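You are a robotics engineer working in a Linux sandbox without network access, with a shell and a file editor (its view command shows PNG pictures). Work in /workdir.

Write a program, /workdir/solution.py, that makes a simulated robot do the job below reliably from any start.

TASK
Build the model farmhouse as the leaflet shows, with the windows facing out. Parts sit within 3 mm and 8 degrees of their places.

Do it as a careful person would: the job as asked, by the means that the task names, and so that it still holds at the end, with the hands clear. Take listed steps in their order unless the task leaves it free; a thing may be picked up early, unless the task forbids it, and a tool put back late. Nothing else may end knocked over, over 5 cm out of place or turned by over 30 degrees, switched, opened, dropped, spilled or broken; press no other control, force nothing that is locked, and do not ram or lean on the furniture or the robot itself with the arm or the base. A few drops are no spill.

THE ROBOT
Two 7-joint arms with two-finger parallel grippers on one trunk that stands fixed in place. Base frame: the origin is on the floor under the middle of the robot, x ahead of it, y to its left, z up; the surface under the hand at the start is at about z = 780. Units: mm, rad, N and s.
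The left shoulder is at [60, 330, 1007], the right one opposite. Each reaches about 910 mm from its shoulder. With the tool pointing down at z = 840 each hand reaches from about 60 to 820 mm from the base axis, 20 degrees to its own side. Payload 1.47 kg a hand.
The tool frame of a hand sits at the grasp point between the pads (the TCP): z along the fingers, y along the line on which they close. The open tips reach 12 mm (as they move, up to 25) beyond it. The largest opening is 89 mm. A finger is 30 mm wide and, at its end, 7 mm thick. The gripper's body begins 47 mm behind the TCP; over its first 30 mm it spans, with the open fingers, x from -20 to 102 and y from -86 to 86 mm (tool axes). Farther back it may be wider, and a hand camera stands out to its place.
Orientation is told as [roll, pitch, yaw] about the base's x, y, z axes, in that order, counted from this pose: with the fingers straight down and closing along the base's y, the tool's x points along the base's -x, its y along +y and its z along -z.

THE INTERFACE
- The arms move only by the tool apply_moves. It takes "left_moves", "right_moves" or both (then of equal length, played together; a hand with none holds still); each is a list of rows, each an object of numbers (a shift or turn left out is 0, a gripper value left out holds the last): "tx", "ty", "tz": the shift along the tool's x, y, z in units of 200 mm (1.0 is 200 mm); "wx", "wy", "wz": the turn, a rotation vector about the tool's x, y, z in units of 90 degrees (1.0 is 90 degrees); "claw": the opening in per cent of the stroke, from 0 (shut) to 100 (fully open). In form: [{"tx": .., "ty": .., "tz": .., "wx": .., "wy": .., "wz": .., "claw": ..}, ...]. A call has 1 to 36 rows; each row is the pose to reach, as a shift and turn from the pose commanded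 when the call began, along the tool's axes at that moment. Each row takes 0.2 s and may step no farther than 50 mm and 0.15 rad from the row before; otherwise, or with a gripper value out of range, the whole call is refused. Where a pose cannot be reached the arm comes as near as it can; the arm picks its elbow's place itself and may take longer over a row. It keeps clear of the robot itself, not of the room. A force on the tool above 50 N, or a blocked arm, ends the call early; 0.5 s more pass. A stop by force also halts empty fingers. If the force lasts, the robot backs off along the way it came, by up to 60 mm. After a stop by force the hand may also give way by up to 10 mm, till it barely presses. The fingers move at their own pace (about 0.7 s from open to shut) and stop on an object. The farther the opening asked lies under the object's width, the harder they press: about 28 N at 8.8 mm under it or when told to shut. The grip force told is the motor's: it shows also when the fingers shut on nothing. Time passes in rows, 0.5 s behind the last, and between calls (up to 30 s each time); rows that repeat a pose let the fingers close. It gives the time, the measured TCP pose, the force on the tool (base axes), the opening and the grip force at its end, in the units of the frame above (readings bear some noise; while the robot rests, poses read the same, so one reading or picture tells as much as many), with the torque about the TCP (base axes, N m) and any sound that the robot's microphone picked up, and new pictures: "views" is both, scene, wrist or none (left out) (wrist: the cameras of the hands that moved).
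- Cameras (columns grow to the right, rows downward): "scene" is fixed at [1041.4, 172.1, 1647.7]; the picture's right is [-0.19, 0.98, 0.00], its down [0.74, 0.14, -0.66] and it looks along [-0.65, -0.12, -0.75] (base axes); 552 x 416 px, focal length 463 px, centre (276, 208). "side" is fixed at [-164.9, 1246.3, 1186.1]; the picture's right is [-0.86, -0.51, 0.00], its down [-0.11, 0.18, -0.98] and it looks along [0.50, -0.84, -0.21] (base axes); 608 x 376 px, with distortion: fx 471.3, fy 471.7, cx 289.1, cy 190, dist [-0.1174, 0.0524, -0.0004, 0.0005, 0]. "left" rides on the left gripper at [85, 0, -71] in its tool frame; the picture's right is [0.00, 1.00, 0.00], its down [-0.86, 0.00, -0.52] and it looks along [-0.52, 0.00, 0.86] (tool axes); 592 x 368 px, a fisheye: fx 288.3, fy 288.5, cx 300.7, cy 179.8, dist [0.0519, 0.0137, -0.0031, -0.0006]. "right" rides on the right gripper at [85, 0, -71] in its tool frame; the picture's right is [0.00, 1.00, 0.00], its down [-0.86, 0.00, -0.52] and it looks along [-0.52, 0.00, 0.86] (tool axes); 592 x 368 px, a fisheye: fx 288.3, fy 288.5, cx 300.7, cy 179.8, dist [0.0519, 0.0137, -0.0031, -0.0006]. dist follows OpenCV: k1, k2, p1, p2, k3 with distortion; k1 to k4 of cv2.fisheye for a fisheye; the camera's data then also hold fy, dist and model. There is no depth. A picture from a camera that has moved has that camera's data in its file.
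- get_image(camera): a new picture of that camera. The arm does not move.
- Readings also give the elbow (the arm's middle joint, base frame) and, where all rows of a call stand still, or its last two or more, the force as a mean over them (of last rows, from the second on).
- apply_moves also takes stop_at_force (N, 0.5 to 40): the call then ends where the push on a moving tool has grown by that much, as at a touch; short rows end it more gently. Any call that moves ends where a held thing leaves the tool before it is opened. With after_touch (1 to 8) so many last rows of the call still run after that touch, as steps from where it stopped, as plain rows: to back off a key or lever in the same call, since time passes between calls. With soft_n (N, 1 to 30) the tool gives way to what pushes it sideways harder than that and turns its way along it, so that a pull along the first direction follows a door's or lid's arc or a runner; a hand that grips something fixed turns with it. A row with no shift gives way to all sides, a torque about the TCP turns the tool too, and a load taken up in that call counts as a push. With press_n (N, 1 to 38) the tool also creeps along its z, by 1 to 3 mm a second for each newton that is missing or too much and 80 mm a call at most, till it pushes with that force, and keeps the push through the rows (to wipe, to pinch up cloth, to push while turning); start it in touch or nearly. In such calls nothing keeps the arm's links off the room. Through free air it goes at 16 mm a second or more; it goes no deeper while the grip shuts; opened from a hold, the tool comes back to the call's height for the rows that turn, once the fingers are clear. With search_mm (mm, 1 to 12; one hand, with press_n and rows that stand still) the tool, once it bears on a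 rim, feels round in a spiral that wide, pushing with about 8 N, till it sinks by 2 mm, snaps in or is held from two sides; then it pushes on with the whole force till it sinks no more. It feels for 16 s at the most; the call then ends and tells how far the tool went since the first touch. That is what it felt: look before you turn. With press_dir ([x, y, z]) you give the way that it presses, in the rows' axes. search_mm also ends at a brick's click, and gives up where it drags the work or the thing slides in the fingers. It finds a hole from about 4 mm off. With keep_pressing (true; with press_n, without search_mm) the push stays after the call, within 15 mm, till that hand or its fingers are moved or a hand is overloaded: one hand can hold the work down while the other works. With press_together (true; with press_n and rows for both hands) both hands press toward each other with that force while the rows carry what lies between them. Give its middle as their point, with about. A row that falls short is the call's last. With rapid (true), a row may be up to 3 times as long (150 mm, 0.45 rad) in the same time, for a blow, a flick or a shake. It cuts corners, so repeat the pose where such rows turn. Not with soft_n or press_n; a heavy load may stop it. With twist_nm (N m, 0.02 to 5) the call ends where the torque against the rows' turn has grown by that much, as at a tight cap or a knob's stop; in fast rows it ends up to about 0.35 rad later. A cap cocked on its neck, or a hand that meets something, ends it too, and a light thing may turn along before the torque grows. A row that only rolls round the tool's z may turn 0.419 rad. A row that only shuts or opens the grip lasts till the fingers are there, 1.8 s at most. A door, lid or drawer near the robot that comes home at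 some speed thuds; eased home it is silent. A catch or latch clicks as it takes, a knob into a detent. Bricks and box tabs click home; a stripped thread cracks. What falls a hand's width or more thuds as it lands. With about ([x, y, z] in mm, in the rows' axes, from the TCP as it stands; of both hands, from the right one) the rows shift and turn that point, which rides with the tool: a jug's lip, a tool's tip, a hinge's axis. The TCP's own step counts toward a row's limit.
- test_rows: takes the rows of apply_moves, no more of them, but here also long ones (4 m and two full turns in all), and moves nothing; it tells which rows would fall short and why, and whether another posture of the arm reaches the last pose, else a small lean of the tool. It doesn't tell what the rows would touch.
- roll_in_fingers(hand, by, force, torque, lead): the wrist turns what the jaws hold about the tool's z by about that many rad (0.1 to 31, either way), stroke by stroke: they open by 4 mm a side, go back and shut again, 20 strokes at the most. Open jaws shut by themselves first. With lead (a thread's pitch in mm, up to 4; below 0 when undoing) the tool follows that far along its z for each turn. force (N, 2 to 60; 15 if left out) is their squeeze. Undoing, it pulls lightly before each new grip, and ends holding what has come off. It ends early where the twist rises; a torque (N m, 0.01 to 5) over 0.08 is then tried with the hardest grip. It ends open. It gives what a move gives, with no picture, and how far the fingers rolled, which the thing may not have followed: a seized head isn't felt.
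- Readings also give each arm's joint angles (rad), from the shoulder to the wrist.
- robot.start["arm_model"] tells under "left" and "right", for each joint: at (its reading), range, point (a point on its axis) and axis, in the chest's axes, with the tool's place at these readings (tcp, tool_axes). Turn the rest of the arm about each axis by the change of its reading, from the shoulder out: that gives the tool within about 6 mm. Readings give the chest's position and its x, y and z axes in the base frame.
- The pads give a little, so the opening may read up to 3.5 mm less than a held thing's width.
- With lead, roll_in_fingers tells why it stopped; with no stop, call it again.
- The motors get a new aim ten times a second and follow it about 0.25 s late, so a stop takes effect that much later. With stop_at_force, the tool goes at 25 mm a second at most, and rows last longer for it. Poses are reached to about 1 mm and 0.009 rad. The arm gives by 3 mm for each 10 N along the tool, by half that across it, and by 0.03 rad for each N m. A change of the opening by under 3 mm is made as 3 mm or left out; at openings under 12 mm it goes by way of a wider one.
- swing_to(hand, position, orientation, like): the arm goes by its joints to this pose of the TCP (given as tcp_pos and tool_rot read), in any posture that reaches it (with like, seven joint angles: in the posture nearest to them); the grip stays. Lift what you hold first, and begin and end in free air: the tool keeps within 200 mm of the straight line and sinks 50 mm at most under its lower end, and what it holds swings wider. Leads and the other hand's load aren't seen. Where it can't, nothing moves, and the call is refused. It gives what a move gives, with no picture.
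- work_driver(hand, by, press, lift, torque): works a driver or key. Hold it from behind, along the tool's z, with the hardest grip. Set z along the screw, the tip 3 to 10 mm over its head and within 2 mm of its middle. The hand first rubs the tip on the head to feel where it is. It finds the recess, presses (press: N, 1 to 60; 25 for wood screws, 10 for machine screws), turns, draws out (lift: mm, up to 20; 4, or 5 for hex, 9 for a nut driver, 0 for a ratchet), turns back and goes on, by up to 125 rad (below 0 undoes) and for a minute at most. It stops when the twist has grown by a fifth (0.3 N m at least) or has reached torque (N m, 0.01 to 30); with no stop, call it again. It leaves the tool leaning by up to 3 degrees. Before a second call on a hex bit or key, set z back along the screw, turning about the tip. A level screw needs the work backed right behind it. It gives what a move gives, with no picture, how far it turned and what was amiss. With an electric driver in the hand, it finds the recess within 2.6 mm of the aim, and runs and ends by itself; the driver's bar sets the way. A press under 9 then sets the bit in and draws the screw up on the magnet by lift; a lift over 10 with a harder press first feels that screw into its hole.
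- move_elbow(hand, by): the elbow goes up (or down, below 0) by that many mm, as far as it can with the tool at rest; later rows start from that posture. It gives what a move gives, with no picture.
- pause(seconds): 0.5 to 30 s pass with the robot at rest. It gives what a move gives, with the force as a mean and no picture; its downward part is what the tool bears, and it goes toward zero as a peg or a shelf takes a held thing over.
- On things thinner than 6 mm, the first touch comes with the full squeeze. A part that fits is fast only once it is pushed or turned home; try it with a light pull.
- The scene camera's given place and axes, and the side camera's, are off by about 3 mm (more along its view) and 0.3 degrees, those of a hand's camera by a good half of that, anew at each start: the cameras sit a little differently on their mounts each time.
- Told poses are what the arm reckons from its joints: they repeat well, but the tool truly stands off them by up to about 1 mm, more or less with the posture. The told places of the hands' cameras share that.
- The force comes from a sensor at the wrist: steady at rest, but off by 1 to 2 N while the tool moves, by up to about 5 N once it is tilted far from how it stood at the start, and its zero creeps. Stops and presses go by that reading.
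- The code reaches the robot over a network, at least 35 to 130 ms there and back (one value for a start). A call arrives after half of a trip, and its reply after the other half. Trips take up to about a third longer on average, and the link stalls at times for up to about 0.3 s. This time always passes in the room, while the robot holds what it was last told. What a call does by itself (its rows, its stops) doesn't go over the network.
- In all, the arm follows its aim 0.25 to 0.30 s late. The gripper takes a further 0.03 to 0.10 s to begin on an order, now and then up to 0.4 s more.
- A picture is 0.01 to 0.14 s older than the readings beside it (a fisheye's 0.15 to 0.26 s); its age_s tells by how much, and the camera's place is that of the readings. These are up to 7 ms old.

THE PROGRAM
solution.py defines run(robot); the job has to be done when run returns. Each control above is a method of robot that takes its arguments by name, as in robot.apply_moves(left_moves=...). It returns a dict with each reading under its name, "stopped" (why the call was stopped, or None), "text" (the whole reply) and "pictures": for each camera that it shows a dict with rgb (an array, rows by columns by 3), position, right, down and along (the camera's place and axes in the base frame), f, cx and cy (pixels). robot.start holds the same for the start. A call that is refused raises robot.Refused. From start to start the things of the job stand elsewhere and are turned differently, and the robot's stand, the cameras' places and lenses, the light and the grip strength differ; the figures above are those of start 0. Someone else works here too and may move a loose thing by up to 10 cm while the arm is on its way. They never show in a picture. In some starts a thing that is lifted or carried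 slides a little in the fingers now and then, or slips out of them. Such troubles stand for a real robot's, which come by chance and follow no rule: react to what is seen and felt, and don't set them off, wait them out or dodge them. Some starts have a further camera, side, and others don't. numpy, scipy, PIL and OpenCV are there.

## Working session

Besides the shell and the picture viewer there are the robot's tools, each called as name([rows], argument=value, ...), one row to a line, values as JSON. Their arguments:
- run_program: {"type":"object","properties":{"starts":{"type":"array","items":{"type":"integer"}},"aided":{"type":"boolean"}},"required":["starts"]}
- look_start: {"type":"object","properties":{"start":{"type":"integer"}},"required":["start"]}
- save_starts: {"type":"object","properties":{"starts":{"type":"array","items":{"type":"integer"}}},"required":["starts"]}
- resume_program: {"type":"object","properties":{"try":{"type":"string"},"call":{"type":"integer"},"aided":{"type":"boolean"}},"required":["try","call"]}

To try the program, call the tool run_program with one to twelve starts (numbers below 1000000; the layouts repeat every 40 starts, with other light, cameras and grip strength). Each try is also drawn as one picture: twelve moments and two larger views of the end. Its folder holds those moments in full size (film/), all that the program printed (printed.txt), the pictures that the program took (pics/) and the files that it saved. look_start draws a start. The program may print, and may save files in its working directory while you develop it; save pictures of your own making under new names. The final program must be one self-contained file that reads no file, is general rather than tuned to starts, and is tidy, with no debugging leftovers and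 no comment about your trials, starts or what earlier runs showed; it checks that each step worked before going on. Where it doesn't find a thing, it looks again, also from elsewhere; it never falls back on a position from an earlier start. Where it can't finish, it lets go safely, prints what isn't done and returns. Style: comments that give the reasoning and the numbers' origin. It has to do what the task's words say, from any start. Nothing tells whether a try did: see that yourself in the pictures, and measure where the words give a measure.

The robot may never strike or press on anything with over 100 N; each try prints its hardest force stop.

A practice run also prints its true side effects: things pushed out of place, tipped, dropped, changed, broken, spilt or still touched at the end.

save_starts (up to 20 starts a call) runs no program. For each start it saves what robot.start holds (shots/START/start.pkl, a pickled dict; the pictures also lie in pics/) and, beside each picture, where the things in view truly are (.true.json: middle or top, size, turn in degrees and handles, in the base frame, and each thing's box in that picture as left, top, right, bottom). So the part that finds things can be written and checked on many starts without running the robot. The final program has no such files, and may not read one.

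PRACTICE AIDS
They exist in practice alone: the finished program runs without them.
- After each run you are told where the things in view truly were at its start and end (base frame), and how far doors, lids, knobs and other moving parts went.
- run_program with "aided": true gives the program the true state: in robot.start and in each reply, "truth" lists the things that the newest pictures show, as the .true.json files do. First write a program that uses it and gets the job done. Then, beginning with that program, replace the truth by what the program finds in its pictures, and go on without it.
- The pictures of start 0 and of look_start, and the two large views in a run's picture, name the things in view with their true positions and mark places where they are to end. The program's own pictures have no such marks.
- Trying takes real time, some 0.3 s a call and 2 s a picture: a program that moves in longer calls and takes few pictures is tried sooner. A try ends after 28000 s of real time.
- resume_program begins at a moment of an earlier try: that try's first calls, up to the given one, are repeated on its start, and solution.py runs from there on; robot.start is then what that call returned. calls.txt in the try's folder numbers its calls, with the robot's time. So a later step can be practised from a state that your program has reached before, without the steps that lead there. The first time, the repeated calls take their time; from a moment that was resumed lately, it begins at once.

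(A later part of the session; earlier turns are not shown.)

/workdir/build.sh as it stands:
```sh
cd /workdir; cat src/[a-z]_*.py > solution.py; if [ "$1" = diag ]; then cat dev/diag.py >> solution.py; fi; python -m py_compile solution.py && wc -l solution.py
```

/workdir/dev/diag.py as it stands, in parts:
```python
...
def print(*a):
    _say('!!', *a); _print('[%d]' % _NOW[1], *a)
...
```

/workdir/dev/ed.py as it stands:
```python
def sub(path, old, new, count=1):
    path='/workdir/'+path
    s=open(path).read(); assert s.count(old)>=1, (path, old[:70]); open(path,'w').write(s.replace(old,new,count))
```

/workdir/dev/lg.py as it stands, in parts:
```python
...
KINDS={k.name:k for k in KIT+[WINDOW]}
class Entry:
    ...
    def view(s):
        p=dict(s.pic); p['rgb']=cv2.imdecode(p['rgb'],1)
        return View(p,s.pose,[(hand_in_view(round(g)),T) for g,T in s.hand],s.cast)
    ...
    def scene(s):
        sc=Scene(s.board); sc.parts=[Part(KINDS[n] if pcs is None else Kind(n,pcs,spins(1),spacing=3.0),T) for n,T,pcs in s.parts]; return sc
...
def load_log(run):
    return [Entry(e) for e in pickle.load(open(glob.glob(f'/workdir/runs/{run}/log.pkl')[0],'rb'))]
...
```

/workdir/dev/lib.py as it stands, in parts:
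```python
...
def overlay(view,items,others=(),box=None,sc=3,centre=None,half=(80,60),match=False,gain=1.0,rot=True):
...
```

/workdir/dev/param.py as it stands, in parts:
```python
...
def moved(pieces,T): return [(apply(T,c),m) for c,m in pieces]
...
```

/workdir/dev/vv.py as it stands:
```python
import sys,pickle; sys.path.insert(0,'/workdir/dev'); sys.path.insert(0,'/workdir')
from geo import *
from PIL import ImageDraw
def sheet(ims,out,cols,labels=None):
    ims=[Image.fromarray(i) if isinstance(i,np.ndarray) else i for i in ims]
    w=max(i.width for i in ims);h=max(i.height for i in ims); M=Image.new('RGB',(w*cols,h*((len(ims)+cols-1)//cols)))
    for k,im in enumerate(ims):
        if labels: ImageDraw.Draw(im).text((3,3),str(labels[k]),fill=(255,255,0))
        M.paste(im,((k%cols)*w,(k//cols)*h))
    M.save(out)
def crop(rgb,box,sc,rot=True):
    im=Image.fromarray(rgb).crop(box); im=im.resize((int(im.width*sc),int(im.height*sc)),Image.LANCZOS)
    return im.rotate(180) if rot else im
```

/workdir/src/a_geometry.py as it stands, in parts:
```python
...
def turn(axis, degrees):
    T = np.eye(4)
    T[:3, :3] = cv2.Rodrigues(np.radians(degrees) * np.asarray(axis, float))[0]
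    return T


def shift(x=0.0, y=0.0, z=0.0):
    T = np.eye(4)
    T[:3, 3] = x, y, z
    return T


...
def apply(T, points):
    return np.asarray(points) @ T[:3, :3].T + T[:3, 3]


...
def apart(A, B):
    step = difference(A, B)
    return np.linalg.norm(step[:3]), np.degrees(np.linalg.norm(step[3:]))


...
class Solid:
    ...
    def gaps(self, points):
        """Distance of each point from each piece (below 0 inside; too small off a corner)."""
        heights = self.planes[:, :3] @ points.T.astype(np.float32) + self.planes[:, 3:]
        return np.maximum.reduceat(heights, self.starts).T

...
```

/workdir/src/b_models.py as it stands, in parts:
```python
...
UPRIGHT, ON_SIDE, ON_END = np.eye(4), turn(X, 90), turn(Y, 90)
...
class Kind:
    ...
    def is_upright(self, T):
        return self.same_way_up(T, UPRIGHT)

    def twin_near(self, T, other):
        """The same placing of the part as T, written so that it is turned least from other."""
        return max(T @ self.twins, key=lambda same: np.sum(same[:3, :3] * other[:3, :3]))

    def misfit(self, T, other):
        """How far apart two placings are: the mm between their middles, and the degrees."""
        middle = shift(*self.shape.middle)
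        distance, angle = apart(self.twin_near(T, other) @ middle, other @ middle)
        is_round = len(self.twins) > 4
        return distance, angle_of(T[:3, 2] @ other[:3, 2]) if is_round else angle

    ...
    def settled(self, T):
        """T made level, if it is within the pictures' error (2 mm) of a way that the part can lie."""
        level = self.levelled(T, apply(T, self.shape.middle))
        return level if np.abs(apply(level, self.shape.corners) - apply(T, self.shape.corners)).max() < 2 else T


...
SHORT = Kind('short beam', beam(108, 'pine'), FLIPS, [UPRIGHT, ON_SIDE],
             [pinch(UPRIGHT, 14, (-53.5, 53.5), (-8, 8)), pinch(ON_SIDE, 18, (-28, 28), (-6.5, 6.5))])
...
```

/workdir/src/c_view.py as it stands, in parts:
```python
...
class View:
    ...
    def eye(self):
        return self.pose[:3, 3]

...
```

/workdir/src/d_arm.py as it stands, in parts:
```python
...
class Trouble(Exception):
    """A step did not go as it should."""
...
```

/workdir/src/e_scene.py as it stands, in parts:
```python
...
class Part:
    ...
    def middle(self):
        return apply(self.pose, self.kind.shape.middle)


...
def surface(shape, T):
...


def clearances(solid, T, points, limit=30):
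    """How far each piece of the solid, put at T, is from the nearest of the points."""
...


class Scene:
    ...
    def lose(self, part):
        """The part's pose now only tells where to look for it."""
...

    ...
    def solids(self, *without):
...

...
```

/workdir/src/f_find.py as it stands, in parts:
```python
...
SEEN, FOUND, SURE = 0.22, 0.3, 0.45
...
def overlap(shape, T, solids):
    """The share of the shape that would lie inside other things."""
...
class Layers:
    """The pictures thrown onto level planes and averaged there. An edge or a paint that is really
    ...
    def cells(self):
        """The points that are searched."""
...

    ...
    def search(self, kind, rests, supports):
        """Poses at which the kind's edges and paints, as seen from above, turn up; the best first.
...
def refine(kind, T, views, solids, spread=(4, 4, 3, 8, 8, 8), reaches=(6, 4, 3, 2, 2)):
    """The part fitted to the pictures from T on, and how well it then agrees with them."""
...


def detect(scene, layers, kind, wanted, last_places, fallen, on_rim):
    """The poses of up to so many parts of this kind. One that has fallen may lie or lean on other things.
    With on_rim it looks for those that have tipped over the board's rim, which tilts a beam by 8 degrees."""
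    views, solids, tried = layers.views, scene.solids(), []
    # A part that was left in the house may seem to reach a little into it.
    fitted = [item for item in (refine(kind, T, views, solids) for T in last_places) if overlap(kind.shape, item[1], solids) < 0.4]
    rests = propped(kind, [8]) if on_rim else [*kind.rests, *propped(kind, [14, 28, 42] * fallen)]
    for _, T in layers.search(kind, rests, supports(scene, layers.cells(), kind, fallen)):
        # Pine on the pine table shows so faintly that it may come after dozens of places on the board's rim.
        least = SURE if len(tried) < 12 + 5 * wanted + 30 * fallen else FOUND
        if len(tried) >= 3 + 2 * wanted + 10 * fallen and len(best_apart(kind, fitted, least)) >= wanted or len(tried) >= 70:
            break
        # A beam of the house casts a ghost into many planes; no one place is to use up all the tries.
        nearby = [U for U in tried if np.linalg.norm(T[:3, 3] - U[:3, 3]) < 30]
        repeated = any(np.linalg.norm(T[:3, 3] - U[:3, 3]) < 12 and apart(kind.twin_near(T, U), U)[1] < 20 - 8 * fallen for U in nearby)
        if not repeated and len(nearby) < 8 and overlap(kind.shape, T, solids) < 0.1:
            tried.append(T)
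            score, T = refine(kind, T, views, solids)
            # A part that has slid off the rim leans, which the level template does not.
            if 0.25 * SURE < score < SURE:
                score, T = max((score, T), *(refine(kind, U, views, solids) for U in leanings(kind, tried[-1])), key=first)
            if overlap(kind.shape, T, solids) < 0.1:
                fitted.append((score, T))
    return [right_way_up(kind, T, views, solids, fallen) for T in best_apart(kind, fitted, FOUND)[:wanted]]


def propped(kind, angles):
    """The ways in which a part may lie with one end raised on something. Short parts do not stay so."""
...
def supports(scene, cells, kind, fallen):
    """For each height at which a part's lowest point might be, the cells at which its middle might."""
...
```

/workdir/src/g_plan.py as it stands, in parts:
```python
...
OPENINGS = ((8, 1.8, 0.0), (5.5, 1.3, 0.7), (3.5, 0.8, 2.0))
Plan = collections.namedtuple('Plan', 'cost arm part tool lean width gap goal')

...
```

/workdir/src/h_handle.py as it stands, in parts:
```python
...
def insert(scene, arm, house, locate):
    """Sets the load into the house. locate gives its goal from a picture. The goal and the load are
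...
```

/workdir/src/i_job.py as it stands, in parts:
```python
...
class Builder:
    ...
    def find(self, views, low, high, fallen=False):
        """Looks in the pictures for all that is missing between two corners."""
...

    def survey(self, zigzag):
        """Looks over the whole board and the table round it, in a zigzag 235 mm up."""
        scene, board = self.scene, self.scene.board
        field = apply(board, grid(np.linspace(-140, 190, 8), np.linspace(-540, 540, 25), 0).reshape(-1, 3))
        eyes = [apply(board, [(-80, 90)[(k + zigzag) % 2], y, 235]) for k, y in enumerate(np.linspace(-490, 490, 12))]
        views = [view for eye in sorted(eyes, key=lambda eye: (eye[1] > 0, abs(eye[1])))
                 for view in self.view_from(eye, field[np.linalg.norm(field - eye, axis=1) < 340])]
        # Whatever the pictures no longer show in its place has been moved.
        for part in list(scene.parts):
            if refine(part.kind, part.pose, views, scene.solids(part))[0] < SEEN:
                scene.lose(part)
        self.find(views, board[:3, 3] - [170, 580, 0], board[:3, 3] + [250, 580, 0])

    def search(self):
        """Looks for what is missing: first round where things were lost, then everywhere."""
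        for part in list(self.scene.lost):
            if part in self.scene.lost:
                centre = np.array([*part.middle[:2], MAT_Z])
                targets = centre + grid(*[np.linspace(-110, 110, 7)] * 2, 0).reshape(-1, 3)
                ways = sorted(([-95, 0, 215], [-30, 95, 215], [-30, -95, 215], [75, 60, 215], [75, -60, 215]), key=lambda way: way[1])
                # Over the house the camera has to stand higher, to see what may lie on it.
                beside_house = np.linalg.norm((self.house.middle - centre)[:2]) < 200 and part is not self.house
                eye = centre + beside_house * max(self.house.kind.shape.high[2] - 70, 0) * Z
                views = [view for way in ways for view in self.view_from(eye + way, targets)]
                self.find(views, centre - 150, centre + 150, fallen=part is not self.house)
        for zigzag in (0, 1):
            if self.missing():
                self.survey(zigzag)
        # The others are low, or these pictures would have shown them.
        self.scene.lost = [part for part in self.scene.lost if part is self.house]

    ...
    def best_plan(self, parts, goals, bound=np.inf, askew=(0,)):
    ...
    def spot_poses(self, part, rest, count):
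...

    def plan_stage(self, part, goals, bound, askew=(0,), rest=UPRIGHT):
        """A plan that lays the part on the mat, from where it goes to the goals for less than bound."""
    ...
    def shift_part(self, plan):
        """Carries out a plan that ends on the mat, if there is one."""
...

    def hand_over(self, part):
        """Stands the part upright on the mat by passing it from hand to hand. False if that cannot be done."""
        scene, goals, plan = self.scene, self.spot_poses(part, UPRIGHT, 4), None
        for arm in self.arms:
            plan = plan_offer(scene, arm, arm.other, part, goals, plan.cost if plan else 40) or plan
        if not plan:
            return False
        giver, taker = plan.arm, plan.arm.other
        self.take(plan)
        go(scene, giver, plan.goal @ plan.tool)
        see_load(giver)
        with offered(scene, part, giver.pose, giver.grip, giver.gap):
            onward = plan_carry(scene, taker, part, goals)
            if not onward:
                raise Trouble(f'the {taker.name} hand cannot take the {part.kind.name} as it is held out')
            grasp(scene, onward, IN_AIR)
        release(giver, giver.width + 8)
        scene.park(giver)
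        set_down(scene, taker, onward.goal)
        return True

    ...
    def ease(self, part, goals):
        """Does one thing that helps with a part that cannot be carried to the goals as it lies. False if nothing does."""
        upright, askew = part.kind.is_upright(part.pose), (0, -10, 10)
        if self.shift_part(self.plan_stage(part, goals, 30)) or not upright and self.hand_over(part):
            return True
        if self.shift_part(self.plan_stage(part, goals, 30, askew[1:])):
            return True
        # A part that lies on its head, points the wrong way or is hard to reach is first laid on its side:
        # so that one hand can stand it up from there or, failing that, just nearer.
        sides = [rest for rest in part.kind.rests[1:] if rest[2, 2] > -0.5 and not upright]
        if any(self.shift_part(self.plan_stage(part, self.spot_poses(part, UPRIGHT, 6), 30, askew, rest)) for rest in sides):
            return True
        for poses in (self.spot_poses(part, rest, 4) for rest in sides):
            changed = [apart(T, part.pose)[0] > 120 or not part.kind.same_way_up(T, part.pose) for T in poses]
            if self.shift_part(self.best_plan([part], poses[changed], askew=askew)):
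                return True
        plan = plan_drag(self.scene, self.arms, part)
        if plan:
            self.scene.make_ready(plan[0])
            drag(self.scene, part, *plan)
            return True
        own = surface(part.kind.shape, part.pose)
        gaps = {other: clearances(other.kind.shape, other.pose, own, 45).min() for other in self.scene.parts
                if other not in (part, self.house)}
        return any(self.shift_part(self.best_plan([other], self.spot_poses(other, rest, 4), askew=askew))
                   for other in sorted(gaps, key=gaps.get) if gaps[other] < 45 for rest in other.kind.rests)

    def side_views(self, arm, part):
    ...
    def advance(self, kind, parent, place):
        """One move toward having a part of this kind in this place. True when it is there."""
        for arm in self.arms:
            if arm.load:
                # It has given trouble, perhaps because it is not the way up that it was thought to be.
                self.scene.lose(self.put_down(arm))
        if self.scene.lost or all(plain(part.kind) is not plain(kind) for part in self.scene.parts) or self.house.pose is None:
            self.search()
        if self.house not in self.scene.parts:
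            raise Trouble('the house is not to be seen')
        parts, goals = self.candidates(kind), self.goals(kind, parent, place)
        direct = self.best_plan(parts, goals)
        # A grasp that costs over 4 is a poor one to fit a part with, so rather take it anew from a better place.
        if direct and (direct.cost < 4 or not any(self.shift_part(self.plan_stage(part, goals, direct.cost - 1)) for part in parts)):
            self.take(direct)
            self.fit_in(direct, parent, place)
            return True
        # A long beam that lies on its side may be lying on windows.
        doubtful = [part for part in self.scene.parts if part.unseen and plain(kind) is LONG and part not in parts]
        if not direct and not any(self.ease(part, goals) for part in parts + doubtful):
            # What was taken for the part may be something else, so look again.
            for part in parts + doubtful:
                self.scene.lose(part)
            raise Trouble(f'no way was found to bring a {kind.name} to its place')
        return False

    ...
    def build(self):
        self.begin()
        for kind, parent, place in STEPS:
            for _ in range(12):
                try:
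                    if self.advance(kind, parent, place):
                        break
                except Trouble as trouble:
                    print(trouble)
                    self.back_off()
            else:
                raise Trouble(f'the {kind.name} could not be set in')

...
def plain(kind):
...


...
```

```bash
cd /workdir && cat > /tmp/t3.py <<'E'
import sys; sys.path.insert(0,'/workdir/dev')
from lg import *
import lib
L=load_log('028_start1004')
E=[e for e in L if e.call==714 and e.what=='find']
sc=E[0].scene; views=[e.view for e in E]
U=refine(SHORT,shift(540,35,822)@turn(Z,-2)@turn(Y,44)@ON_SIDE,views,sc.solids())[1]
last=E[0].lost[0][1]; c=apply(last,SHORT.shape.middle); print(c, [(n,T[:3,3].round()) for n,T,_ in E[0].lost])
layers=Layers(views,c-150,c+150,sc.solids()[1:2])
G=detect.__globals__; rf=G['refine']; n=[0]
def refine2(kind,T,*a):
    r=rf(kind,T,*a); n[0]+=1
    if SHORT.misfit(T,U)[0]<20 or r[0]>0.25: print(n[0],T[:3,3].round(),T[2,:3].round(2),'->',round(r[0],2),r[1][:3,3].round(),round(overlap(SHORT.shape,r[1],sc.solids()),2))
    return r
G['refine']=refine2
print(detect(sc,layers,SHORT,1,[last],True,False), n)
r=layers.search(SHORT,[*SHORT.rests,*propped(SHORT,[14,28,42])],supports(sc,layers.cells(),SHORT,True))
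for k,(s,T) in enumerate(r):
    d,a=SHORT.misfit(T,U)
    if d<12 and a<20: print(k,round(s,3),round(d),round(a))
E
python /tmp/t3.py
```

```text
[486.400284    28.12752632 862.2430992 ] [('short beam', array([486.,  28., 862.]))]
26 [536.  34. 830.] [0.67 0.74 0.  ] -> 0.21 [535.  35. 828.] 0.08
27 [536.  34. 830.] [0.67 0.67 0.31] -> 0.17 [535.  35. 830.] 0.08
28 [536.  34. 830.] [ 0.67  0.67 -0.31] -> 0.18 [535.  35. 827.] 0.06
29 [536.  34. 830.] [0.59 0.81 0.  ] -> 0.23 [537.  35. 827.] 0.12
30 [536.  34. 830.] [0.74 0.67 0.  ] -> 0.18 [535.  34. 827.] 0.08
40 [546.  34. 816.] [0.47 0.88 0.  ] -> 0.24 [545.  34. 817.] 0.02
41 [546.  34. 816.] [0.47 0.8  0.37] -> 0.23 [546.  34. 817.] 0.03
42 [546.  34. 816.] [ 0.47  0.8  -0.37] -> 0.17 [546.  34. 818.] 0.02
43 [546.  34. 816.] [0.36 0.93 0.  ] -> 0.19 [546.  34. 816.] 0.04
44 [546.  34. 816.] [0.57 0.82 0.  ] -> 0.21 [546.  34. 816.] 0.02
58 [544.  32. 808.] [0.24 0.97 0.  ] -> 0.2 [546.  32. 810.] 0.09
59 [544.  32. 808.] [0.24 0.88 0.41] -> 0.21 [545.  32. 809.] 0.08
60 [544.  32. 808.] [ 0.24  0.88 -0.41] -> 0.2 [545.  32. 809.] 0.1
61 [544.  32. 808.] [0.11 0.99 0.  ] -> 0.19 [545.  32. 808.] 0.1
62 [544.  32. 808.] [0.37 0.93 0.  ] -> 0.18 [545.  32. 811.] 0.06
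64 [536.  32. 822.] [0.67 0.   0.74] -> 0.21 [535.  33. 825.] 0.08
65 [536.  32. 822.] [ 0.67 -0.31  0.67] -> 0.21 [538.  33. 821.] 0.08
66 [536.  32. 822.] [0.67 0.31 0.67] -> 0.18 [536.  33. 825.] 0.09
67 [536.  32. 822.] [ 0.59 -0.    0.81] -> 0.21 [535.  32. 823.] 0.14
68 [536.  32. 822.] [0.74 0.   0.67] -> 0.3 [539.  34. 822.] 0.04
[] [123]
191 0.028 9 11
323 0.024 2 3
377 0.022 4 3
439 0.021 7 18
1047 0.016 9 17
```

```bash
cd /workdir && python - <<'E'
import sys; sys.path.insert(0,'dev')
from ed import sub
sub('src/f_find.py', """        repeated = any(np.linalg.norm(T[:3, 3] - U[:3, 3]) < 12 and apart(kind.twin_near(T, U), U)[1] < 20 - 8 * fallen for U in nearby)
""", """        repeated = any((np.array(apart(kind.twin_near(T, U), U)) < ((6, 12) if fallen else (12, 20))).all() for U in nearby)
""")
E
python /tmp/t3.py | tail -8
```

```text
         8.21929053e+02],
       [ 0.00000000e+00,  0.00000000e+00,  0.00000000e+00,
         1.00000000e+00]])] [82]
191 0.028 9 11
323 0.024 2 3
377 0.022 4 3
439 0.021 7 18
1047 0.016 9 17
```

```bash
cd /workdir && rm -f /tmp/a.png && python - <<'E'
import sys; sys.path.insert(0,'dev')
from lg import *
L=load_log('028_start1015')
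ims=[];labels=[]
for e in L:
    if (e.call==763 and e.what=='find'):
        c=np.array([523,-119,793.])
        ims.append(overlay(e.view,[],[],centre=c,half=(80,80),sc=1.7)); labels.append(f'{e.call} {e.what} {e.view.eye.round()}')
sheet(ims,'/tmp/a.png',5,labels)
E
```

```text
(no output)
```

View /tmp/a.png

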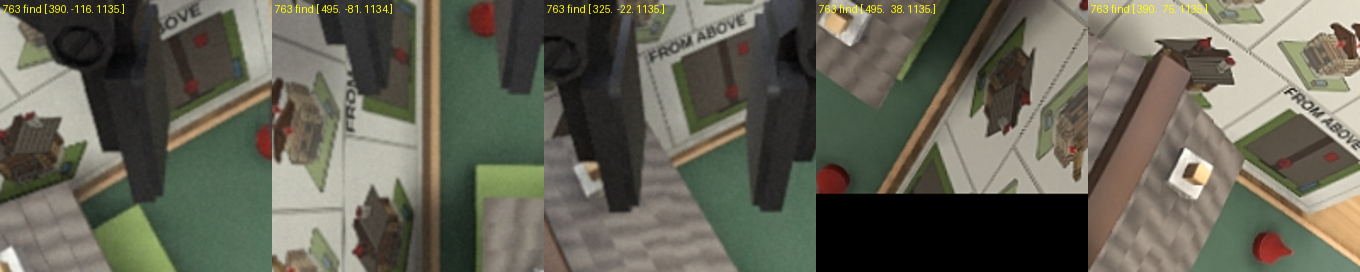

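```bash
cd /workdir && python - <<'E'
import sys; sys.path.insert(0,'dev')
from ed import sub
J='src/i_job.py'
sub(J, """        # Whatever the pictures no longer show in its place has been moved.
        for part in list(scene.parts):
            if refine(part.kind, part.pose, views, scene.solids(part))[0] < SEEN:
                scene.lose(part)
        self.find(""", """        self.review(list(scene.parts), views)
        self.find(""")
sub(J, """    def survey(self, zigzag):""", """    def review(self, parts, views):
        \"\"\"Whatever the pictures no longer show in its place has been moved, as by a part that fell on it.\"\"\"
        for part in parts:
            score, T = refine(part.kind, part.pose, views, self.scene.solids(part))
            if score < SEEN:
                self.scene.lose(part)
            elif score > SURE and part is not self.house:
                part.pose = part.kind.settled(T)

    def survey(self, zigzag):""")
sub(J, """                self.find(views, centre - 150, centre + 150, fallen=part is not self.house)
""", """                self.review([other for other in self.scene.parts if np.linalg.norm((other.middle - centre)[:2]) < 110], views)
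                self.find(views, centre - 150, centre + 150, fallen=part is not self.house)
""")
sub(J, """        return any(self.shift_part(self.best_plan([other], self.spot_poses(other, rest, 4), askew=askew))
                   for other in sorted(gaps, key=gaps.get) if gaps[other] < 45 for rest in other.kind.rests)
""", """        return any(self.lay_aside(other) for other in sorted(gaps, key=gaps.get) if gaps[other] < 45)

    def clear_house(self):
        \"\"\"Takes away a part that has fallen on or against the house. False if there is none that can be taken.\"\"\"
        house = self.house
        return any(self.lay_aside(part) or self.hand_over(part) for part in list(self.scene.parts) if part is not house
                   and clearances(house.kind.shape, house.pose, surface(part.kind.shape, part.pose)).min() < 2)
""")
sub(J, """    def hand_over(self, part):""", """    def lay_aside(self, part):
        \"\"\"Carries the part to a free place, upright if it can. False if that cannot be done.\"\"\"
        return any(self.shift_part(self.best_plan([part], self.spot_poses(part, rest, 4), askew=ASKEW)) for rest in part.kind.rests)

    def hand_over(self, part):""")
sub(J, """        upright, askew = part.kind.is_upright(part.pose), (0, -10, 10)
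""", """        upright = part.kind.is_upright(part.pose)
""")
sub(J, "self.plan_stage(part, goals, 30, askew[1:])", "self.plan_stage(part, goals, 30, ASKEW[1:])")
sub(J, "self.spot_poses(part, UPRIGHT, 6), 30, askew, rest)", "self.spot_poses(part, UPRIGHT, 6), 30, ASKEW, rest)")
sub(J, "poses[changed], askew=askew)", "poses[changed], askew=ASKEW)")
sub(J, """            raise Trouble('the house is not to be seen')
""", """            raise Trouble('the house is not to be seen')
        if self.clear_house():
            return False
""")
sub(J, """            for part in parts + doubtful:
                self.scene.lose(part)
""", """            for part in parts + doubtful or [part for part in self.scene.parts if plain(part.kind) is plain(kind)]:
                self.scene.lose(part)
""")
sub(J, "for _ in range(12):", "for _ in range(16):")
sub('src/g_plan.py', """Plan = collections""", """# The angles by which the fingers may take a part askew.
ASKEW = (0, -10, 10)
Plan = collections""")
E
bash build.sh diag; cat > /tmp/t4.py <<'E'
import sys; sys.path.insert(0,'/workdir/dev')
from toffer import *
import lib
# offline: what would clear_house do, and what does review say
for run,s,call in (('028_start1028',28,485),('028_start1028',28,436),('028_start1016',16,145),('028_start1016',16,540),('028_start1004',4,477),('028_start1015',15,763)):
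    L=load_log(run); E=[e for e in L if e.call==call and e.what=='find']; views=[e.view for e in E]; sc=E[0].scene
    name,last,_=E[0].lost[0]; c=apply(last,KINDS[name].shape.middle)
    print(run,call,[(p.kind.name,p.middle.round().tolist(),round(float(refine(p.kind,p.pose,views,sc.solids(p))[0]),2)) for p in sc.parts if np.linalg.norm((p.middle-c)[:2])<110])
E
python /tmp/t4.py; ls shots
```

```text
2134 solution.py
028_start1028 485 [('short beam', [452.0, 225.0, 798.0], 0.66), ('long beam', [407.0, 143.0, 828.0], 0.05)]
028_start1028 436 [('short beam', [452.0, 225.0, 798.0], 0.62), ('long beam', [407.0, 143.0, 828.0], 0.07)]
028_start1016 145 [('window beam', [521.0, 270.0, 797.0], 0.45), ('short beam', [376.0, 215.0, 798.0], 0.53), ('short beam', [439.0, 303.0, 798.0], 0.56)]
028_start1016 540 []
028_start1004 477 [('short beam', [486.0, 28.0, 862.0], 0.04)]
028_start1015 763 [('house', [403.0, 3.0, 889.0], 0.56)]
0
1
10
11
12
13
14
15
16
17
18
19
2
20
21
22
23
24
25
26
27
28
29
3
4
5
6
7
8
9
```

run_program(starts=[1028,1004,1002,1008,1009,1012,1017,1021])

```text
start 1028: the program ran to its end; ended at 3611 s after 1758 calls; force stops 0; side effects: none; picture: runs/029_start1028/film.png
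truly, at the start (base frame, mm): farmhouse base middle [401.0, 50.0, 817.0], turned -90.0 degrees; model balcony middle [248.0, -144.0, 800.0], turned -102.0 degrees; model water trough middle [465.0, -169.0, 798.0], turned 175.0 degrees; long beam middle [312.0, 485.0, 798.0], turned 0.0 degrees; long beam middle [312.0, 444.0, 798.0], turned 0.0 degrees; short beam middle [312.0, 321.0, 798.0], turned 0.0 degrees; short beam middle [312.0, 280.0, 798.0], turned 0.0 degrees; window beam middle [489.0, 504.0, 798.0], turned -170.0 degrees; window beam middle [421.0, 270.0, 798.0], turned -90.0 degrees; short beam middle [312.0, 239.0, 798.0], turned 0.0 degrees; short beam middle [297.0, 157.0, 798.0], turned -86.0 degrees; long beam middle [312.0, 403.0, 798.0], turned 0.0 degrees; long beam middle [312.0, 362.0, 798.0], turned 0.0 degrees; short beam middle [485.0, 399.0, 798.0], turned 106.0 degrees; short beam middle [453.0, 227.0, 798.0], turned 91.0 degrees; model gable middle [265.0, -325.0, 809.0], turned -90.0 degrees
truly, at the end (base frame, mm): farmhouse base middle [400.0, 50.0, 817.0], turned -90.0 degrees; model balcony middle [356.0, 50.0, 848.0], turned -88.0 degrees; model water trough middle [363.0, -30.0, 805.0], turned -90.0 degrees; long beam middle [450.0, 51.0, 846.0], turned -90.0 degrees; long beam middle [212.0, -25.0, 55.0], turned -96.0 degrees; short beam middle [414.0, 97.0, 873.0], turned 0.0 degrees; short beam middle [372.0, 170.0, 798.0], turned 0.0 degrees; window beam middle [378.0, 50.0, 864.0], turned -89.0 degrees; window beam middle [452.0, 51.0, 864.0], turned 90.0 degrees; short beam middle [415.0, 4.0, 855.0], turned 1.0 degrees; short beam middle [415.0, 5.0, 873.0], turned -180.0 degrees; long beam middle [378.0, 50.0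, 846.0], turned -90.0 degrees; long beam middle [378.0, 50.0, 882.0], turned 90.0 degrees; short beam middle [296.0, -131.0, 796.0], turned 60.0 degrees; short beam middle [414.0, 97.0, 855.0], turned 1.0 degrees; model gable middle [265.0, -325.0, 809.0], turned -90.0 degrees
[61] dropped
[116] dropped
[178] dropped
[238] dropped
[300] dropped
[345] dropped
[480] dropped
[543] dropped
[604] dropped
[648] dropped
[807] no way was found to bring a long beam to its place
[871] no way was found to bring a long beam to its place
[932] no way was found to bring a long beam to its place
[996] no way was found to bring a long beam to its place
[1060] no way was found to bring a long beam to its place
[1121] no way was found to bring a long beam to its place
[1185] no way was found to bring a long beam to its place
[1249] no way was found to bring a long beam to its place
[1313] no way was found to bring a long beam to its place
[1374] no way was found to bring a long beam to its place
[1437] no way was found to bring a long beam to its place
[1501] no way was found to bring a long beam to its place
[1565] no way was found to bring a long beam to its place
[1629] no way was found to bring a long beam to its place
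[1690] no way was found to bring a long beam to its place
[1754] no way was found to bring a long beam to its place
[1754] Not done: the long beam could not be set in. Still to be set in: long beam, short beam, short beam, gable, gable, roof, turret, chimney, spire.

start 1004: the program ran to its end; ended at 1865 s after 887 calls; force stops 0; side effects: none; picture: runs/029_start1004/film.png
truly, at the start (base frame, mm): farmhouse base middle [443.0, 9.0, 817.0], turned -90.0 degrees; model balcony middle [291.0, -5.0, 800.0], turned -91.0 degrees; model water trough middle [326.0, 30.0, 798.0], turned -27.0 degrees; long beam middle [361.0, 485.0, 787.0], turned -5.0 degrees; long beam middle [352.0, 403.0, 798.0], turned 0.0 degrees; short beam middle [353.0, 280.0, 798.0], turned 0.0 degrees; short beam middle [353.0, 239.0, 798.0], turned 0.0 degrees; window beam middle [462.0, 394.0, 798.0], turned -90.0 degrees; window beam middle [462.0, 229.0, 798.0], turned -90.0 degrees; short beam middle [353.0, 198.0, 798.0], turned 0.0 degrees; short beam middle [324.0, 141.0, 798.0], turned 4.0 degrees; long beam middle [352.0, 362.0, 798.0], turned 0.0 degrees; long beam middle [353.0, 321.0, 798.0], turned 0.0 degrees; short beam middle [549.0, 425.0, 798.0], turned -161.0 degrees; short beam middle [557.0, 235.0, 796.0], turned -167.0 degrees; model gable middle [441.0, -236.0, 809.0], turned -180.0 degrees
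truly, at the end (base frame, mm): farmhouse base middle [443.0, 9.0, 817.0], turned -90.0 degrees; model balcony middle [399.0, 9.0, 848.0], turned -89.0 degrees; model water trough middle [405.0, -71.0, 805.0], turned -90.0 degrees; long beam middle [492.0, 9.0, 881.0], turned 90.0 degrees; long beam middle [421.0, 9.0, 846.0], turned -90.0 degrees; short beam middle [457.0, 56.0, 873.0], turned 0.0 degrees; short beam middle [456.0, 56.0, 890.0], turned 0.0 degrees; window beam middle [494.0, 10.0, 864.0], turned 90.0 degrees; window beam middle [420.0, 9.0, 864.0], turned -90.0 degrees; short beam middle [457.0, 55.0, 855.0], turned 0.0 degrees; short beam middle [458.0, -37.0, 855.0], turned 0.0 degrees; long beam middle [493.0, 10.0, 846.0], turned -90.0 degrees; long beam middle [420.0, 10.0, 881.0], turned -90.0 degrees; short beam middle [456.0, -37.0, 890.0], turned 180.0 degrees; short beam middle [457.0, -36.0, 873.0], turned -180.0 degrees; model gable middle [419.0, 9.0, 911.0], turned -90.0 degrees
[43] dropped
[74] the left arm has no way to where it is needed
[82] the trough is no longer where it was
[127] the balcony is no longer where it was
[149] dropped
[236] dropped
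[294] dropped
[315] the left arm was stopped on its way (stopped in row 4 (left hand): the held thing left the tool; the commanded pose is now the measured one)
[338] the left arm was stopped (stopped in row 4 (left hand): the held thing left the tool; the commanded pose is now the measured one)
[423] dropped
[466] dropped
[713] the roof is no longer where it was
[733] dropped
[772] dropped
[858] dropped

start 1002: the program ran to its end; ended at 3264 s after 1975 calls; force stops 0; side effects: none; picture: runs/029_start1002/film.png
truly, at the start (base frame, mm): farmhouse base middle [451.0, -100.0, 817.0], turned -90.0 degrees; model balcony middle [287.0, -271.0, 800.0], turned 87.0 degrees; model water trough middle [309.0, -189.0, 798.0], turned -150.0 degrees; long beam middle [362.0, 335.0, 798.0], turned 0.0 degrees; long beam middle [362.0, 294.0, 798.0], turned 0.0 degrees; short beam middle [362.0, 171.0, 798.0], turned 0.0 degrees; short beam middle [362.0, 130.0, 798.0], turned 0.0 degrees; window beam middle [471.0, 285.0, 798.0], turned -90.0 degrees; window beam middle [471.0, 103.0, 798.0], turned 91.0 degrees; short beam middle [362.0, 89.0, 798.0], turned 0.0 degrees; short beam middle [362.0, 48.0, 798.0], turned 0.0 degrees; long beam middle [362.0, 253.0, 798.0], turned 0.0 degrees; long beam middle [362.0, 212.0, 798.0], turned 0.0 degrees; short beam middle [552.0, 268.0, 798.0], turned -70.0 degrees; short beam middle [520.0, 120.0, 798.0], turned -90.0 degrees; model gable middle [315.0, -475.0, 809.0], turned -90.0 degrees
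truly, at the end (base frame, mm): farmhouse base middle [451.0, -100.0, 817.0], turned -90.0 degrees; model balcony middle [407.0, -100.0, 848.0], turned -90.0 degrees; model water trough middle [413.0, -180.0, 805.0], turned -90.0 degrees; long beam middle [470.0, -7.0, 845.0], turned 88.0 degrees; long beam middle [428.0, -99.0, 882.0], turned -90.0 degrees; short beam middle [463.0, -54.0, 873.0], turned 0.0 degrees; short beam middle [463.0, -145.0, 873.0], turned 0.0 degrees; window beam middle [427.0, -100.0, 864.0], turned -90.0 degrees; window beam middle [500.0, -100.0, 864.0], turned 90.0 degrees; short beam middle [464.0, -146.0, 855.0], turned 0.0 degrees; short beam middle [383.0, 9.0, 798.0], turned 0.0 degrees; long beam middle [501.0, -99.0, 846.0], turned -90.0 degrees; long beam middle [428.0, -100.0, 846.0], turned 90.0 degrees; short beam middle [464.0, 95.0, 796.0], turned -120.0 degrees; short beam middle [464.0, -54.0, 855.0], turned -180.0 degrees; model gable middle [315.0, -475.0, 809.0], turned -90.0 degrees
[504] dropped
[596] dropped
[665] dropped
[731] dropped
[787] the fingers missed the window beam
[813] dropped
[862] the left arm was stopped on its way (stopped in row 6 (left hand): the held thing left the tool; the commanded pose is now the measured one)
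[883] dropped
[924] dropped
[985] dropped
[1031] dropped
[1107] no way was found to bring a long beam to its place
[1168] no way was found to bring a long beam to its place
[1229] no way was found to bring a long beam to its place
[1290] no way was found to bring a long beam to its place
[1352] no way was found to bring a long beam to its place
[1414] no way was found to bring a long beam to its place
[1476] no way was found to bring a long beam to its place
[1538] no way was found to bring a long beam to its place
[1600] no way was found to bring a long beam to its place
[1663] no way was found to bring a long beam to its place
[1725] no way was found to bring a long beam to its place
[1786] no way was found to bring a long beam to its place
[1848] no way was found to bring a long beam to its place
[1910] no way was found to bring a long beam to its place
[1971] no way was found to bring a long beam to its place
[1971] Not done: the long beam could not be set in. Still to be set in: long beam, short beam, short beam, gable, gable, roof, turret, chimney, spire.

start 1008: the program ran to its end; ended at 3287 s after 1563 calls; force stops 0; side effects: none; picture: runs/029_start1008/film.png
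truly, at the start (base frame, mm): farmhouse base middle [513.0, -195.0, 817.0], turned 85.0 degrees; model balcony middle [403.0, -406.0, 800.0], turned -77.0 degrees; model water trough middle [355.0, -253.0, 798.0], turned -15.0 degrees; long beam middle [412.0, 285.0, 798.0], turned 0.0 degrees; long beam middle [412.0, 244.0, 798.0], turned 0.0 degrees; short beam middle [412.0, 121.0, 798.0], turned 0.0 degrees; short beam middle [412.0, 80.0, 798.0], turned 0.0 degrees; window beam middle [521.0, 235.0, 798.0], turned -90.0 degrees; window beam middle [521.0, 70.0, 798.0], turned -90.0 degrees; short beam middle [412.0, 39.0, 798.0], turned 0.0 degrees; short beam middle [380.0, -23.0, 798.0], turned 31.0 degrees; long beam middle [412.0, 203.0, 798.0], turned 0.0 degrees; long beam middle [412.0, 162.0, 798.0], turned 0.0 degrees; short beam middle [606.0, 164.0, 798.0], turned 3.0 degrees; short beam middle [552.0, 45.0, 798.0], turned 92.0 degrees; model gable middle [365.0, -525.0, 809.0], turned -90.0 degrees
truly, at the end (base frame, mm): farmhouse base middle [513.0, -195.0, 817.0], turned 85.0 degrees; model balcony middle [557.0, -199.0, 848.0], turned 84.0 degrees; model water trough middle [558.0, -118.0, 805.0], turned 85.0 degrees; long beam middle [535.0, -198.0, 882.0], turned 85.0 degrees; long beam middle [519.0, -97.0, 842.0], turned -87.0 degrees; short beam middle [503.0, -148.0, 855.0], turned -5.0 degrees; short beam middle [502.0, -149.0, 873.0], turned -5.0 degrees; window beam middle [535.0, -197.0, 864.0], turned 85.0 degrees; window beam middle [462.0, -191.0, 864.0], turned 85.0 degrees; short beam middle [495.0, -240.0, 855.0], turned -5.0 degrees; short beam middle [415.0, -74.0, 796.0], turned 29.0 degrees; long beam middle [534.0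, -197.0, 846.0], turned -95.0 degrees; long beam middle [463.0, -191.0, 846.0], turned -95.0 degrees; short beam middle [495.0, -240.0, 873.0], turned -5.0 degrees; short beam middle [408.0, -15.0, 796.0], turned 30.0 degrees; model gable middle [365.0, -525.0, 809.0], turned -90.0 degrees
[40] dropped
[88] the fingers met something 11 mm above their grip on the balcony
[109] dropped
[203] dropped
[247] dropped
[289] dropped
[367] dropped
[422] dropped
[478] dropped
[537] dropped
[686] no way was found to bring a long beam to its place
[744] no way was found to bring a long beam to its place
[802] no way was found to bring a long beam to its place
[861] no way was found to bring a long beam to its place
[919] no way was found to bring a long beam to its place
[977] no way was found to bring a long beam to its place
[1036] no way was found to bring a long beam to its place
[1094] no way was found to bring a long beam to its place
[1152] no way was found to bring a long beam to its place
[1211] no way was found to bring a long beam to its place
[1269] no way was found to bring a long beam to its place
[1327] no way was found to bring a long beam to its place
[1386] no way was found to bring a long beam to its place
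[1444] no way was found to bring a long beam to its place
[1502] no way was found to bring a long beam to its place
[1561] no way was found to bring a long beam to its place
[1561] Not done: the long beam could not be set in. Still to be set in: long beam, short beam, short beam, gable, gable, roof, turret, chimney, spire.

start 1009: the program ran to its end; ended at 4053 s after 1849 calls; force stops 0; side effects: none; picture: runs/029_start1009/film.png
truly, at the start (base frame, mm): farmhouse base middle [401.0, 50.0, 817.0], turned -90.0 degrees; model balcony middle [449.0, -77.0, 800.0], turned -171.0 degrees; model water trough middle [454.0, 182.0, 798.0], turned 95.0 degrees; long beam middle [312.0, 485.0, 798.0], turned 0.0 degrees; long beam middle [312.0, 444.0, 798.0], turned 0.0 degrees; short beam middle [481.0, 357.0, 798.0], turned -178.0 degrees; short beam middle [286.0, 287.0, 798.0], turned 176.0 degrees; window beam middle [405.0, 480.0, 798.0], turned 96.0 degrees; window beam middle [421.0, 270.0, 798.0], turned -90.0 degrees; short beam middle [312.0, 239.0, 798.0], turned 0.0 degrees; short beam middle [312.0, 198.0, 798.0], turned 0.0 degrees; long beam middle [312.0, 403.0, 798.0], turned 0.0 degrees; long beam middle [312.0, 362.0, 798.0], turned 0.0 degrees; short beam middle [514.0, 510.0, 797.0], turned -168.0 degrees; short beam middle [515.0, 271.0, 796.0], turned 10.0 degrees; model gable middle [265.0, -325.0, 809.0], turned -90.0 degrees
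truly, at the end (base frame, mm): farmhouse base middle [401.0, 50.0, 817.0], turned -90.0 degrees; model balcony middle [358.0, 50.0, 848.0], turned -90.0 degrees; model water trough middle [363.0, -30.0, 805.0], turned 91.0 degrees; long beam middle [380.0, 52.0, 881.0], turned -91.0 degrees; long beam middle [380.0, 50.0, 846.0], turned -90.0 degrees; short beam middle [416.0, 97.0, 873.0], turned 179.0 degrees; short beam middle [417.0, 97.0, 890.0], turned 178.0 degrees; window beam middle [453.0, 50.0, 864.0], turned -90.0 degrees; window beam middle [379.0, 51.0, 864.0], turned -90.0 degrees; short beam middle [416.0, 96.0, 855.0], turned 0.0 degrees; short beam middle [416.0, 4.0, 855.0], turned 0.0 degrees; long beam middle [452.0, 50.0, 846.0], turned -90.0 degrees; long beam middle [452.0, 50.0, 881.0], turned -91.0 degrees; short beam middle [416.0, 5.0, 890.0], turned 178.0 degrees; short beam middle [416.0, 5.0, 873.0], turned -1.0 degrees; model gable middle [380.0, 53.0, 911.0], turned -91.0 degrees
[39] dropped
[94] dropped
[214] dropped
[261] dropped
[324] dropped
[414] dropped
[498] dropped
[541] dropped
[585] dropped
[658] the left arm was stopped (stopped in row 4 (left hand): the held thing left the tool; the commanded pose is now the measured one)
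[702] dropped
[766] dropped
[840] no way was found to bring a roof to its place
[901] the house is not to be seen
[978] the house is not to be seen
[1055] the house is not to be seen
[1132] the house is not to be seen
[1209] the house is not to be seen
[1286] the house is not to be seen
[1363] the house is not to be seen
[1442] no way was found to bring a roof to its place
[1503] no way was found to bring a roof to its place
[1566] no way was found to bring a roof to its place
[1627] the house is not to be seen
[1706] no way was found to bring a roof to its place
[1767] the house is not to be seen
[1846] the house is not to be seen
[1846] Not done: the roof could not be set in. Still to be set in: roof, turret, chimney, spire.

start 1012: the program ran to its end; ended at 4809 s after 2242 calls; force stops 0; side effects: farm spire on the floor; picture: runs/029_start1012/film.png
truly, at the start (base frame, mm): farmhouse base middle [401.0, -100.0, 817.0], turned -90.0 degrees; model balcony middle [286.0, -336.0, 800.0], turned -19.0 degrees; model water trough middle [330.0, -271.0, 798.0], turned 112.0 degrees; long beam middle [312.0, 335.0, 798.0], turned 0.0 degrees; long beam middle [514.0, 190.0, 797.0], turned 165.0 degrees; short beam middle [312.0, 171.0, 798.0], turned 0.0 degrees; short beam middle [312.0, 130.0, 798.0], turned 0.0 degrees; window beam middle [421.0, 285.0, 798.0], turned -90.0 degrees; window beam middle [421.0, 120.0, 798.0], turned -90.0 degrees; short beam middle [312.0, 89.0, 798.0], turned 0.0 degrees; short beam middle [312.0, 48.0, 798.0], turned 0.0 degrees; long beam middle [312.0, 253.0, 798.0], turned 0.0 degrees; long beam middle [312.0, 212.0, 798.0], turned 0.0 degrees; short beam middle [470.0, 285.0, 798.0],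 turned -90.0 degrees; short beam middle [305.0, 371.0, 789.0], turned -179.0 degrees; model gable middle [427.0, -315.0, 809.0], turned -62.0 degrees
truly, at the end (base frame, mm): farmhouse base middle [401.0, -100.0, 817.0], turned -90.0 degrees; model balcony middle [357.0, -100.0, 848.0], turned -91.0 degrees; model water trough middle [363.0, -180.0, 805.0], turned -90.0 degrees; long beam middle [379.0, -97.0, 881.0], turned -90.0 degrees; long beam middle [451.0, -99.0, 846.0], turned 90.0 degrees; short beam middle [416.0, -142.0, 890.0], turned 0.0 degrees; short beam middle [415.0, -51.0, 873.0], turned 0.0 degrees; window beam middle [452.0, -98.0, 864.0], turned -90.0 degrees; window beam middle [379.0, -98.0, 864.0], turned -90.0 degrees; short beam middle [416.0, -53.0, 855.0], turned 0.0 degrees; short beam middle [415.0, -145.0, 855.0], turned 0.0 degrees; long beam middle [379.0, -99.0, 846.0], turned -90.0 degrees; long beam middle [451.0, -97.0, 881.0], turned 90.0 degrees; short beam middle [416.0, -143.0, 873.0], turned -180.0 degrees; short beam middle [415.0, -50.0, 890.0], turned -180.0 degrees; model gable middle [379.0, -96.0, 911.0], turned -90.0 degrees
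[40] dropped
[63] the left arm was stopped on its way (stopped in row 5 (left hand): the held thing left the tool; the commanded pose is now the measured one)
[136] dropped
[238] dropped
[372] dropped
[530] dropped
[725] dropped
[849] the left arm was stopped on its way (stopped in row 20 (left hand): the held thing left the tool; the commanded pose is now the measured one)
[938] dropped
[1070] the left arm was stopped on its way (stopped in row 6 (left hand): the held thing left the tool; the commanded pose is now the measured one)
[1193] the right arm was stopped (stopped in row 4 (right hand): the held thing left the tool; the commanded pose is now the measured one)
[1298] dropped
[1368] no way was found to bring a roof to its place
[1431] no way was found to bring a roof to its place
[1493] no way was found to bring a roof to its place
[1554] no way was found to bring a roof to its place
[1616] no way was found to bring a roof to its place
[1680] no way was found to bring a roof to its place
[1742] no way was found to bring a roof to its place
[1803] no way was found to bring a roof to its place
[1866] no way was found to bring a roof to its place
[1928] no way was found to bring a roof to its place
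[1989] no way was found to bring a roof to its place
[2052] no way was found to bring a roof to its place
[2114] no way was found to bring a roof to its place
[2175] no way was found to bring a roof to its place
[2240] no way was found to bring a roof to its place
[2240] Not done: the roof could not be set in. Still to be set in: roof, turret, chimney, spire.

start 1017: the program ran to its end; ended at 2619 s after 1217 calls; force stops 0; side effects: farm beamb on the floor; picture: runs/029_start1017/film.png
truly, at the start (base frame, mm): farmhouse base middle [551.0, -100.0, 817.0], turned -90.0 degrees; model balcony middle [414.0, -74.0, 800.0], turned 78.0 degrees; model water trough middle [624.0, -329.0, 798.0], turned -99.0 degrees; long beam middle [486.0, 342.0, 798.0], turned 11.0 degrees; long beam middle [394.0, 358.0, 798.0], turned 87.0 degrees; short beam middle [462.0, 171.0, 798.0], turned 0.0 degrees; short beam middle [462.0, 130.0, 798.0], turned 0.0 degrees; window beam middle [571.0, 285.0, 798.0], turned -90.0 degrees; window beam middle [571.0, 120.0, 798.0], turned -90.0 degrees; short beam middle [462.0, 89.0, 798.0], turned 0.0 degrees; short beam middle [462.0, 48.0, 798.0], turned 0.0 degrees; long beam middle [462.0, 253.0, 798.0], turned 0.0 degrees; long beam middle [462.0, 212.0, 798.0], turned 0.0 degrees; short beam middle [676.0, 275.0, 787.0], turned 93.0 degrees; short beam middle [472.0, 296.0, 798.0], turned -176.0 degrees; model gable middle [415.0, -475.0, 809.0], turned -90.0 degrees
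truly, at the end (base frame, mm): farmhouse base middle [551.0, -100.0, 817.0], turned -90.0 degrees; model balcony middle [507.0, -100.0, 848.0], turned -91.0 degrees; model water trough middle [513.0, -180.0, 805.0], turned -90.0 degrees; long beam middle [529.0, -100.0, 846.0], turned -90.0 degrees; long beam middle [394.0, 358.0, 798.0], turned 87.0 degrees; short beam middle [514.0, 13.0, 798.0], turned 0.0 degrees; short beam middle [462.0, 130.0, 798.0], turned 0.0 degrees; window beam middle [528.0, -99.0, 864.0], turned -90.0 degrees; window beam middle [558.0, -148.0, 9.0], turned -3.0 degrees; short beam middle [565.0, -54.0, 855.0], turned 0.0 degrees; short beam middle [566.0, -146.0, 855.0], turned 0.0 degrees; long beam middle [462.0, 253.0, 798.0], turned 0.0 degrees; long beam middle [601.0, -100.0, 846.0], turned 90.0 degrees; short beam middle [676.0, 275.0, 787.0], turned 93.0 degrees; short beam middle [472.0, 296.0, 798.0], turned -176.0 degrees; model gable middle [415.0, -475.0, 809.0], turned -90.0 degrees
[124] dropped
[190] dropped
[258] dropped
[328] no way was found to bring a window beam to its place
[396] no way was found to bring a window beam to its place
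[465] no way was found to bring a window beam to its place
[533] no way was found to bring a window beam to its place
[601] no way was found to bring a window beam to its place
[669] no way was found to bring a window beam to its place
[738] no way was found to bring a window beam to its place
[806] no way was found to bring a window beam to its place
[874] no way was found to bring a window beam to its place
[942] no way was found to bring a window beam to its place
[1010] no way was found to bring a window beam to its place
[1078] no way was found to bring a window beam to its place
[1147] no way was found to bring a window beam to its place
[1215] no way was found to bring a window beam to its place
[1215] Not done: the window beam could not be set in. Still to be set in: window beam, short beam, short beam, long beam, long beam, short beam, short beam, gable, gable, roof, turret, chimney, spire.

start 1021: the program ran to its end; ended at 1833 s after 656 calls; force stops 0; side effects: none; picture: runs/029_start1021/film.png
truly, at the start (base frame, mm): farmhouse base middle [551.0, -100.0, 817.0], turned -90.0 degrees; model balcony middle [420.0, -90.0, 800.0], turned 27.0 degrees; model water trough middle [464.0, -254.0, 798.0], turned -13.0 degrees; long beam middle [655.0, 201.0, 798.0], turned 38.0 degrees; long beam middle [392.0, 367.0, 797.0], turned 93.0 degrees; short beam middle [462.0, 171.0, 798.0], turned 0.0 degrees; short beam middle [462.0, 130.0, 798.0], turned 0.0 degrees; window beam middle [571.0, 285.0, 798.0], turned -90.0 degrees; window beam middle [571.0, 120.0, 798.0], turned -90.0 degrees; short beam middle [462.0, 89.0, 798.0], turned 0.0 degrees; short beam middle [415.0, -11.0, 798.0], turned -138.0 degrees; long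 beam middle [462.0, 253.0, 798.0], turned 0.0 degrees; long beam middle [462.0, 212.0, 798.0], turned 0.0 degrees; short beam middle [650.0, 312.0, 798.0], turned 68.0 degrees; short beam middle [651.0, 122.0, 798.0], turned 11.0 degrees; model gable middle [415.0, -475.0, 809.0], turned -90.0 degrees
truly, at the end (base frame, mm): farmhouse base middle [562.0, -101.0, 817.0], turned -94.0 degrees; model balcony middle [518.0, -99.0, 848.0], turned -94.0 degrees; model water trough middle [520.0, -179.0, 805.0], turned -94.0 degrees; long beam middle [541.0, -101.0, 846.0], turned 86.0 degrees; long beam middle [541.0, -103.0, 882.0], turned 87.0 degrees; short beam middle [580.0, -58.0, 855.0], turned -4.0 degrees; short beam middle [559.0, -29.0, 808.0], turned -10.0 degrees; window beam middle [614.0, -106.0, 864.0], turned 87.0 degrees; window beam middle [541.0, -102.0, 864.0], turned -93.0 degrees; short beam middle [574.0, -150.0, 873.0], turned -3.0 degrees; short beam middle [574.0, -149.0, 855.0], turned 176.0 degrees; long beam middle [613.0, -107.0, 882.0], turned -94.0 degrees; long beam middle [613.0, -105.0, 846.0], turned 86.0 degrees; short beam middle [580.0, -59.0, 873.0], turned -3.0 degrees; short beam middle [574.0, -151.0, 891.0], turned -3.0 degrees; model gable middle [415.0, -475.0, 809.0], turned -90.0 degrees
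[41] dropped
[101] dropped
[199] the fingers have no room to set the short beam in as they hold it
[230] dropped
[296] dropped
[386] dropped
[500] the right arm has no way to where it is needed
[504] the left arm was stopped (stopped in row 2 (left hand): the force on the tool changed by as much as was asked; the commanded pose now lies on the row's line, as far along as the tool got)
[509] the left arm was stopped (stopped in row 3 (left hand): the force on the tool changed by as much as was asked; the commanded pose now lies on the row's line, as far along as the tool got)
[514] the left arm was stopped (stopped in row 3 (left hand): the force on the tool changed by as much as was asked; the commanded pose now lies on the row's line, as far along as the tool got)
[519] the left arm was stopped (stopped in row 3 (left hand): the force on the tool changed by as much as was asked; the commanded pose now lies on the row's line, as far along as the tool got)
[520] no way was found to bring a short beam to its place
[538] the left arm was stopped (stopped in row 3 (left hand): the force on the tool changed by as much as was asked; the commanded pose now lies on the row's line, as far along as the tool got)
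[543] the left arm was stopped (stopped in row 5 (left hand): the force on the tool changed by as much as was asked; the commanded pose now lies on the row's line, as far along as the tool got)
[545] no way was found to bring a short beam to its place
[560] no way was found to bring a short beam to its place
[575] no way was found to bring a short beam to its place
[591] no way was found to bring a short beam to its place
[607] no way was found to bring a short beam to its place
[622] no way was found to bring a short beam to its place
[638] no way was found to bring a short beam to its place
[653] no way was found to bring a short beam to its place
[653] Not done: the short beam could not be set in. Still to be set in: short beam, gable, gable, roof, turret, chimney, spire.
```

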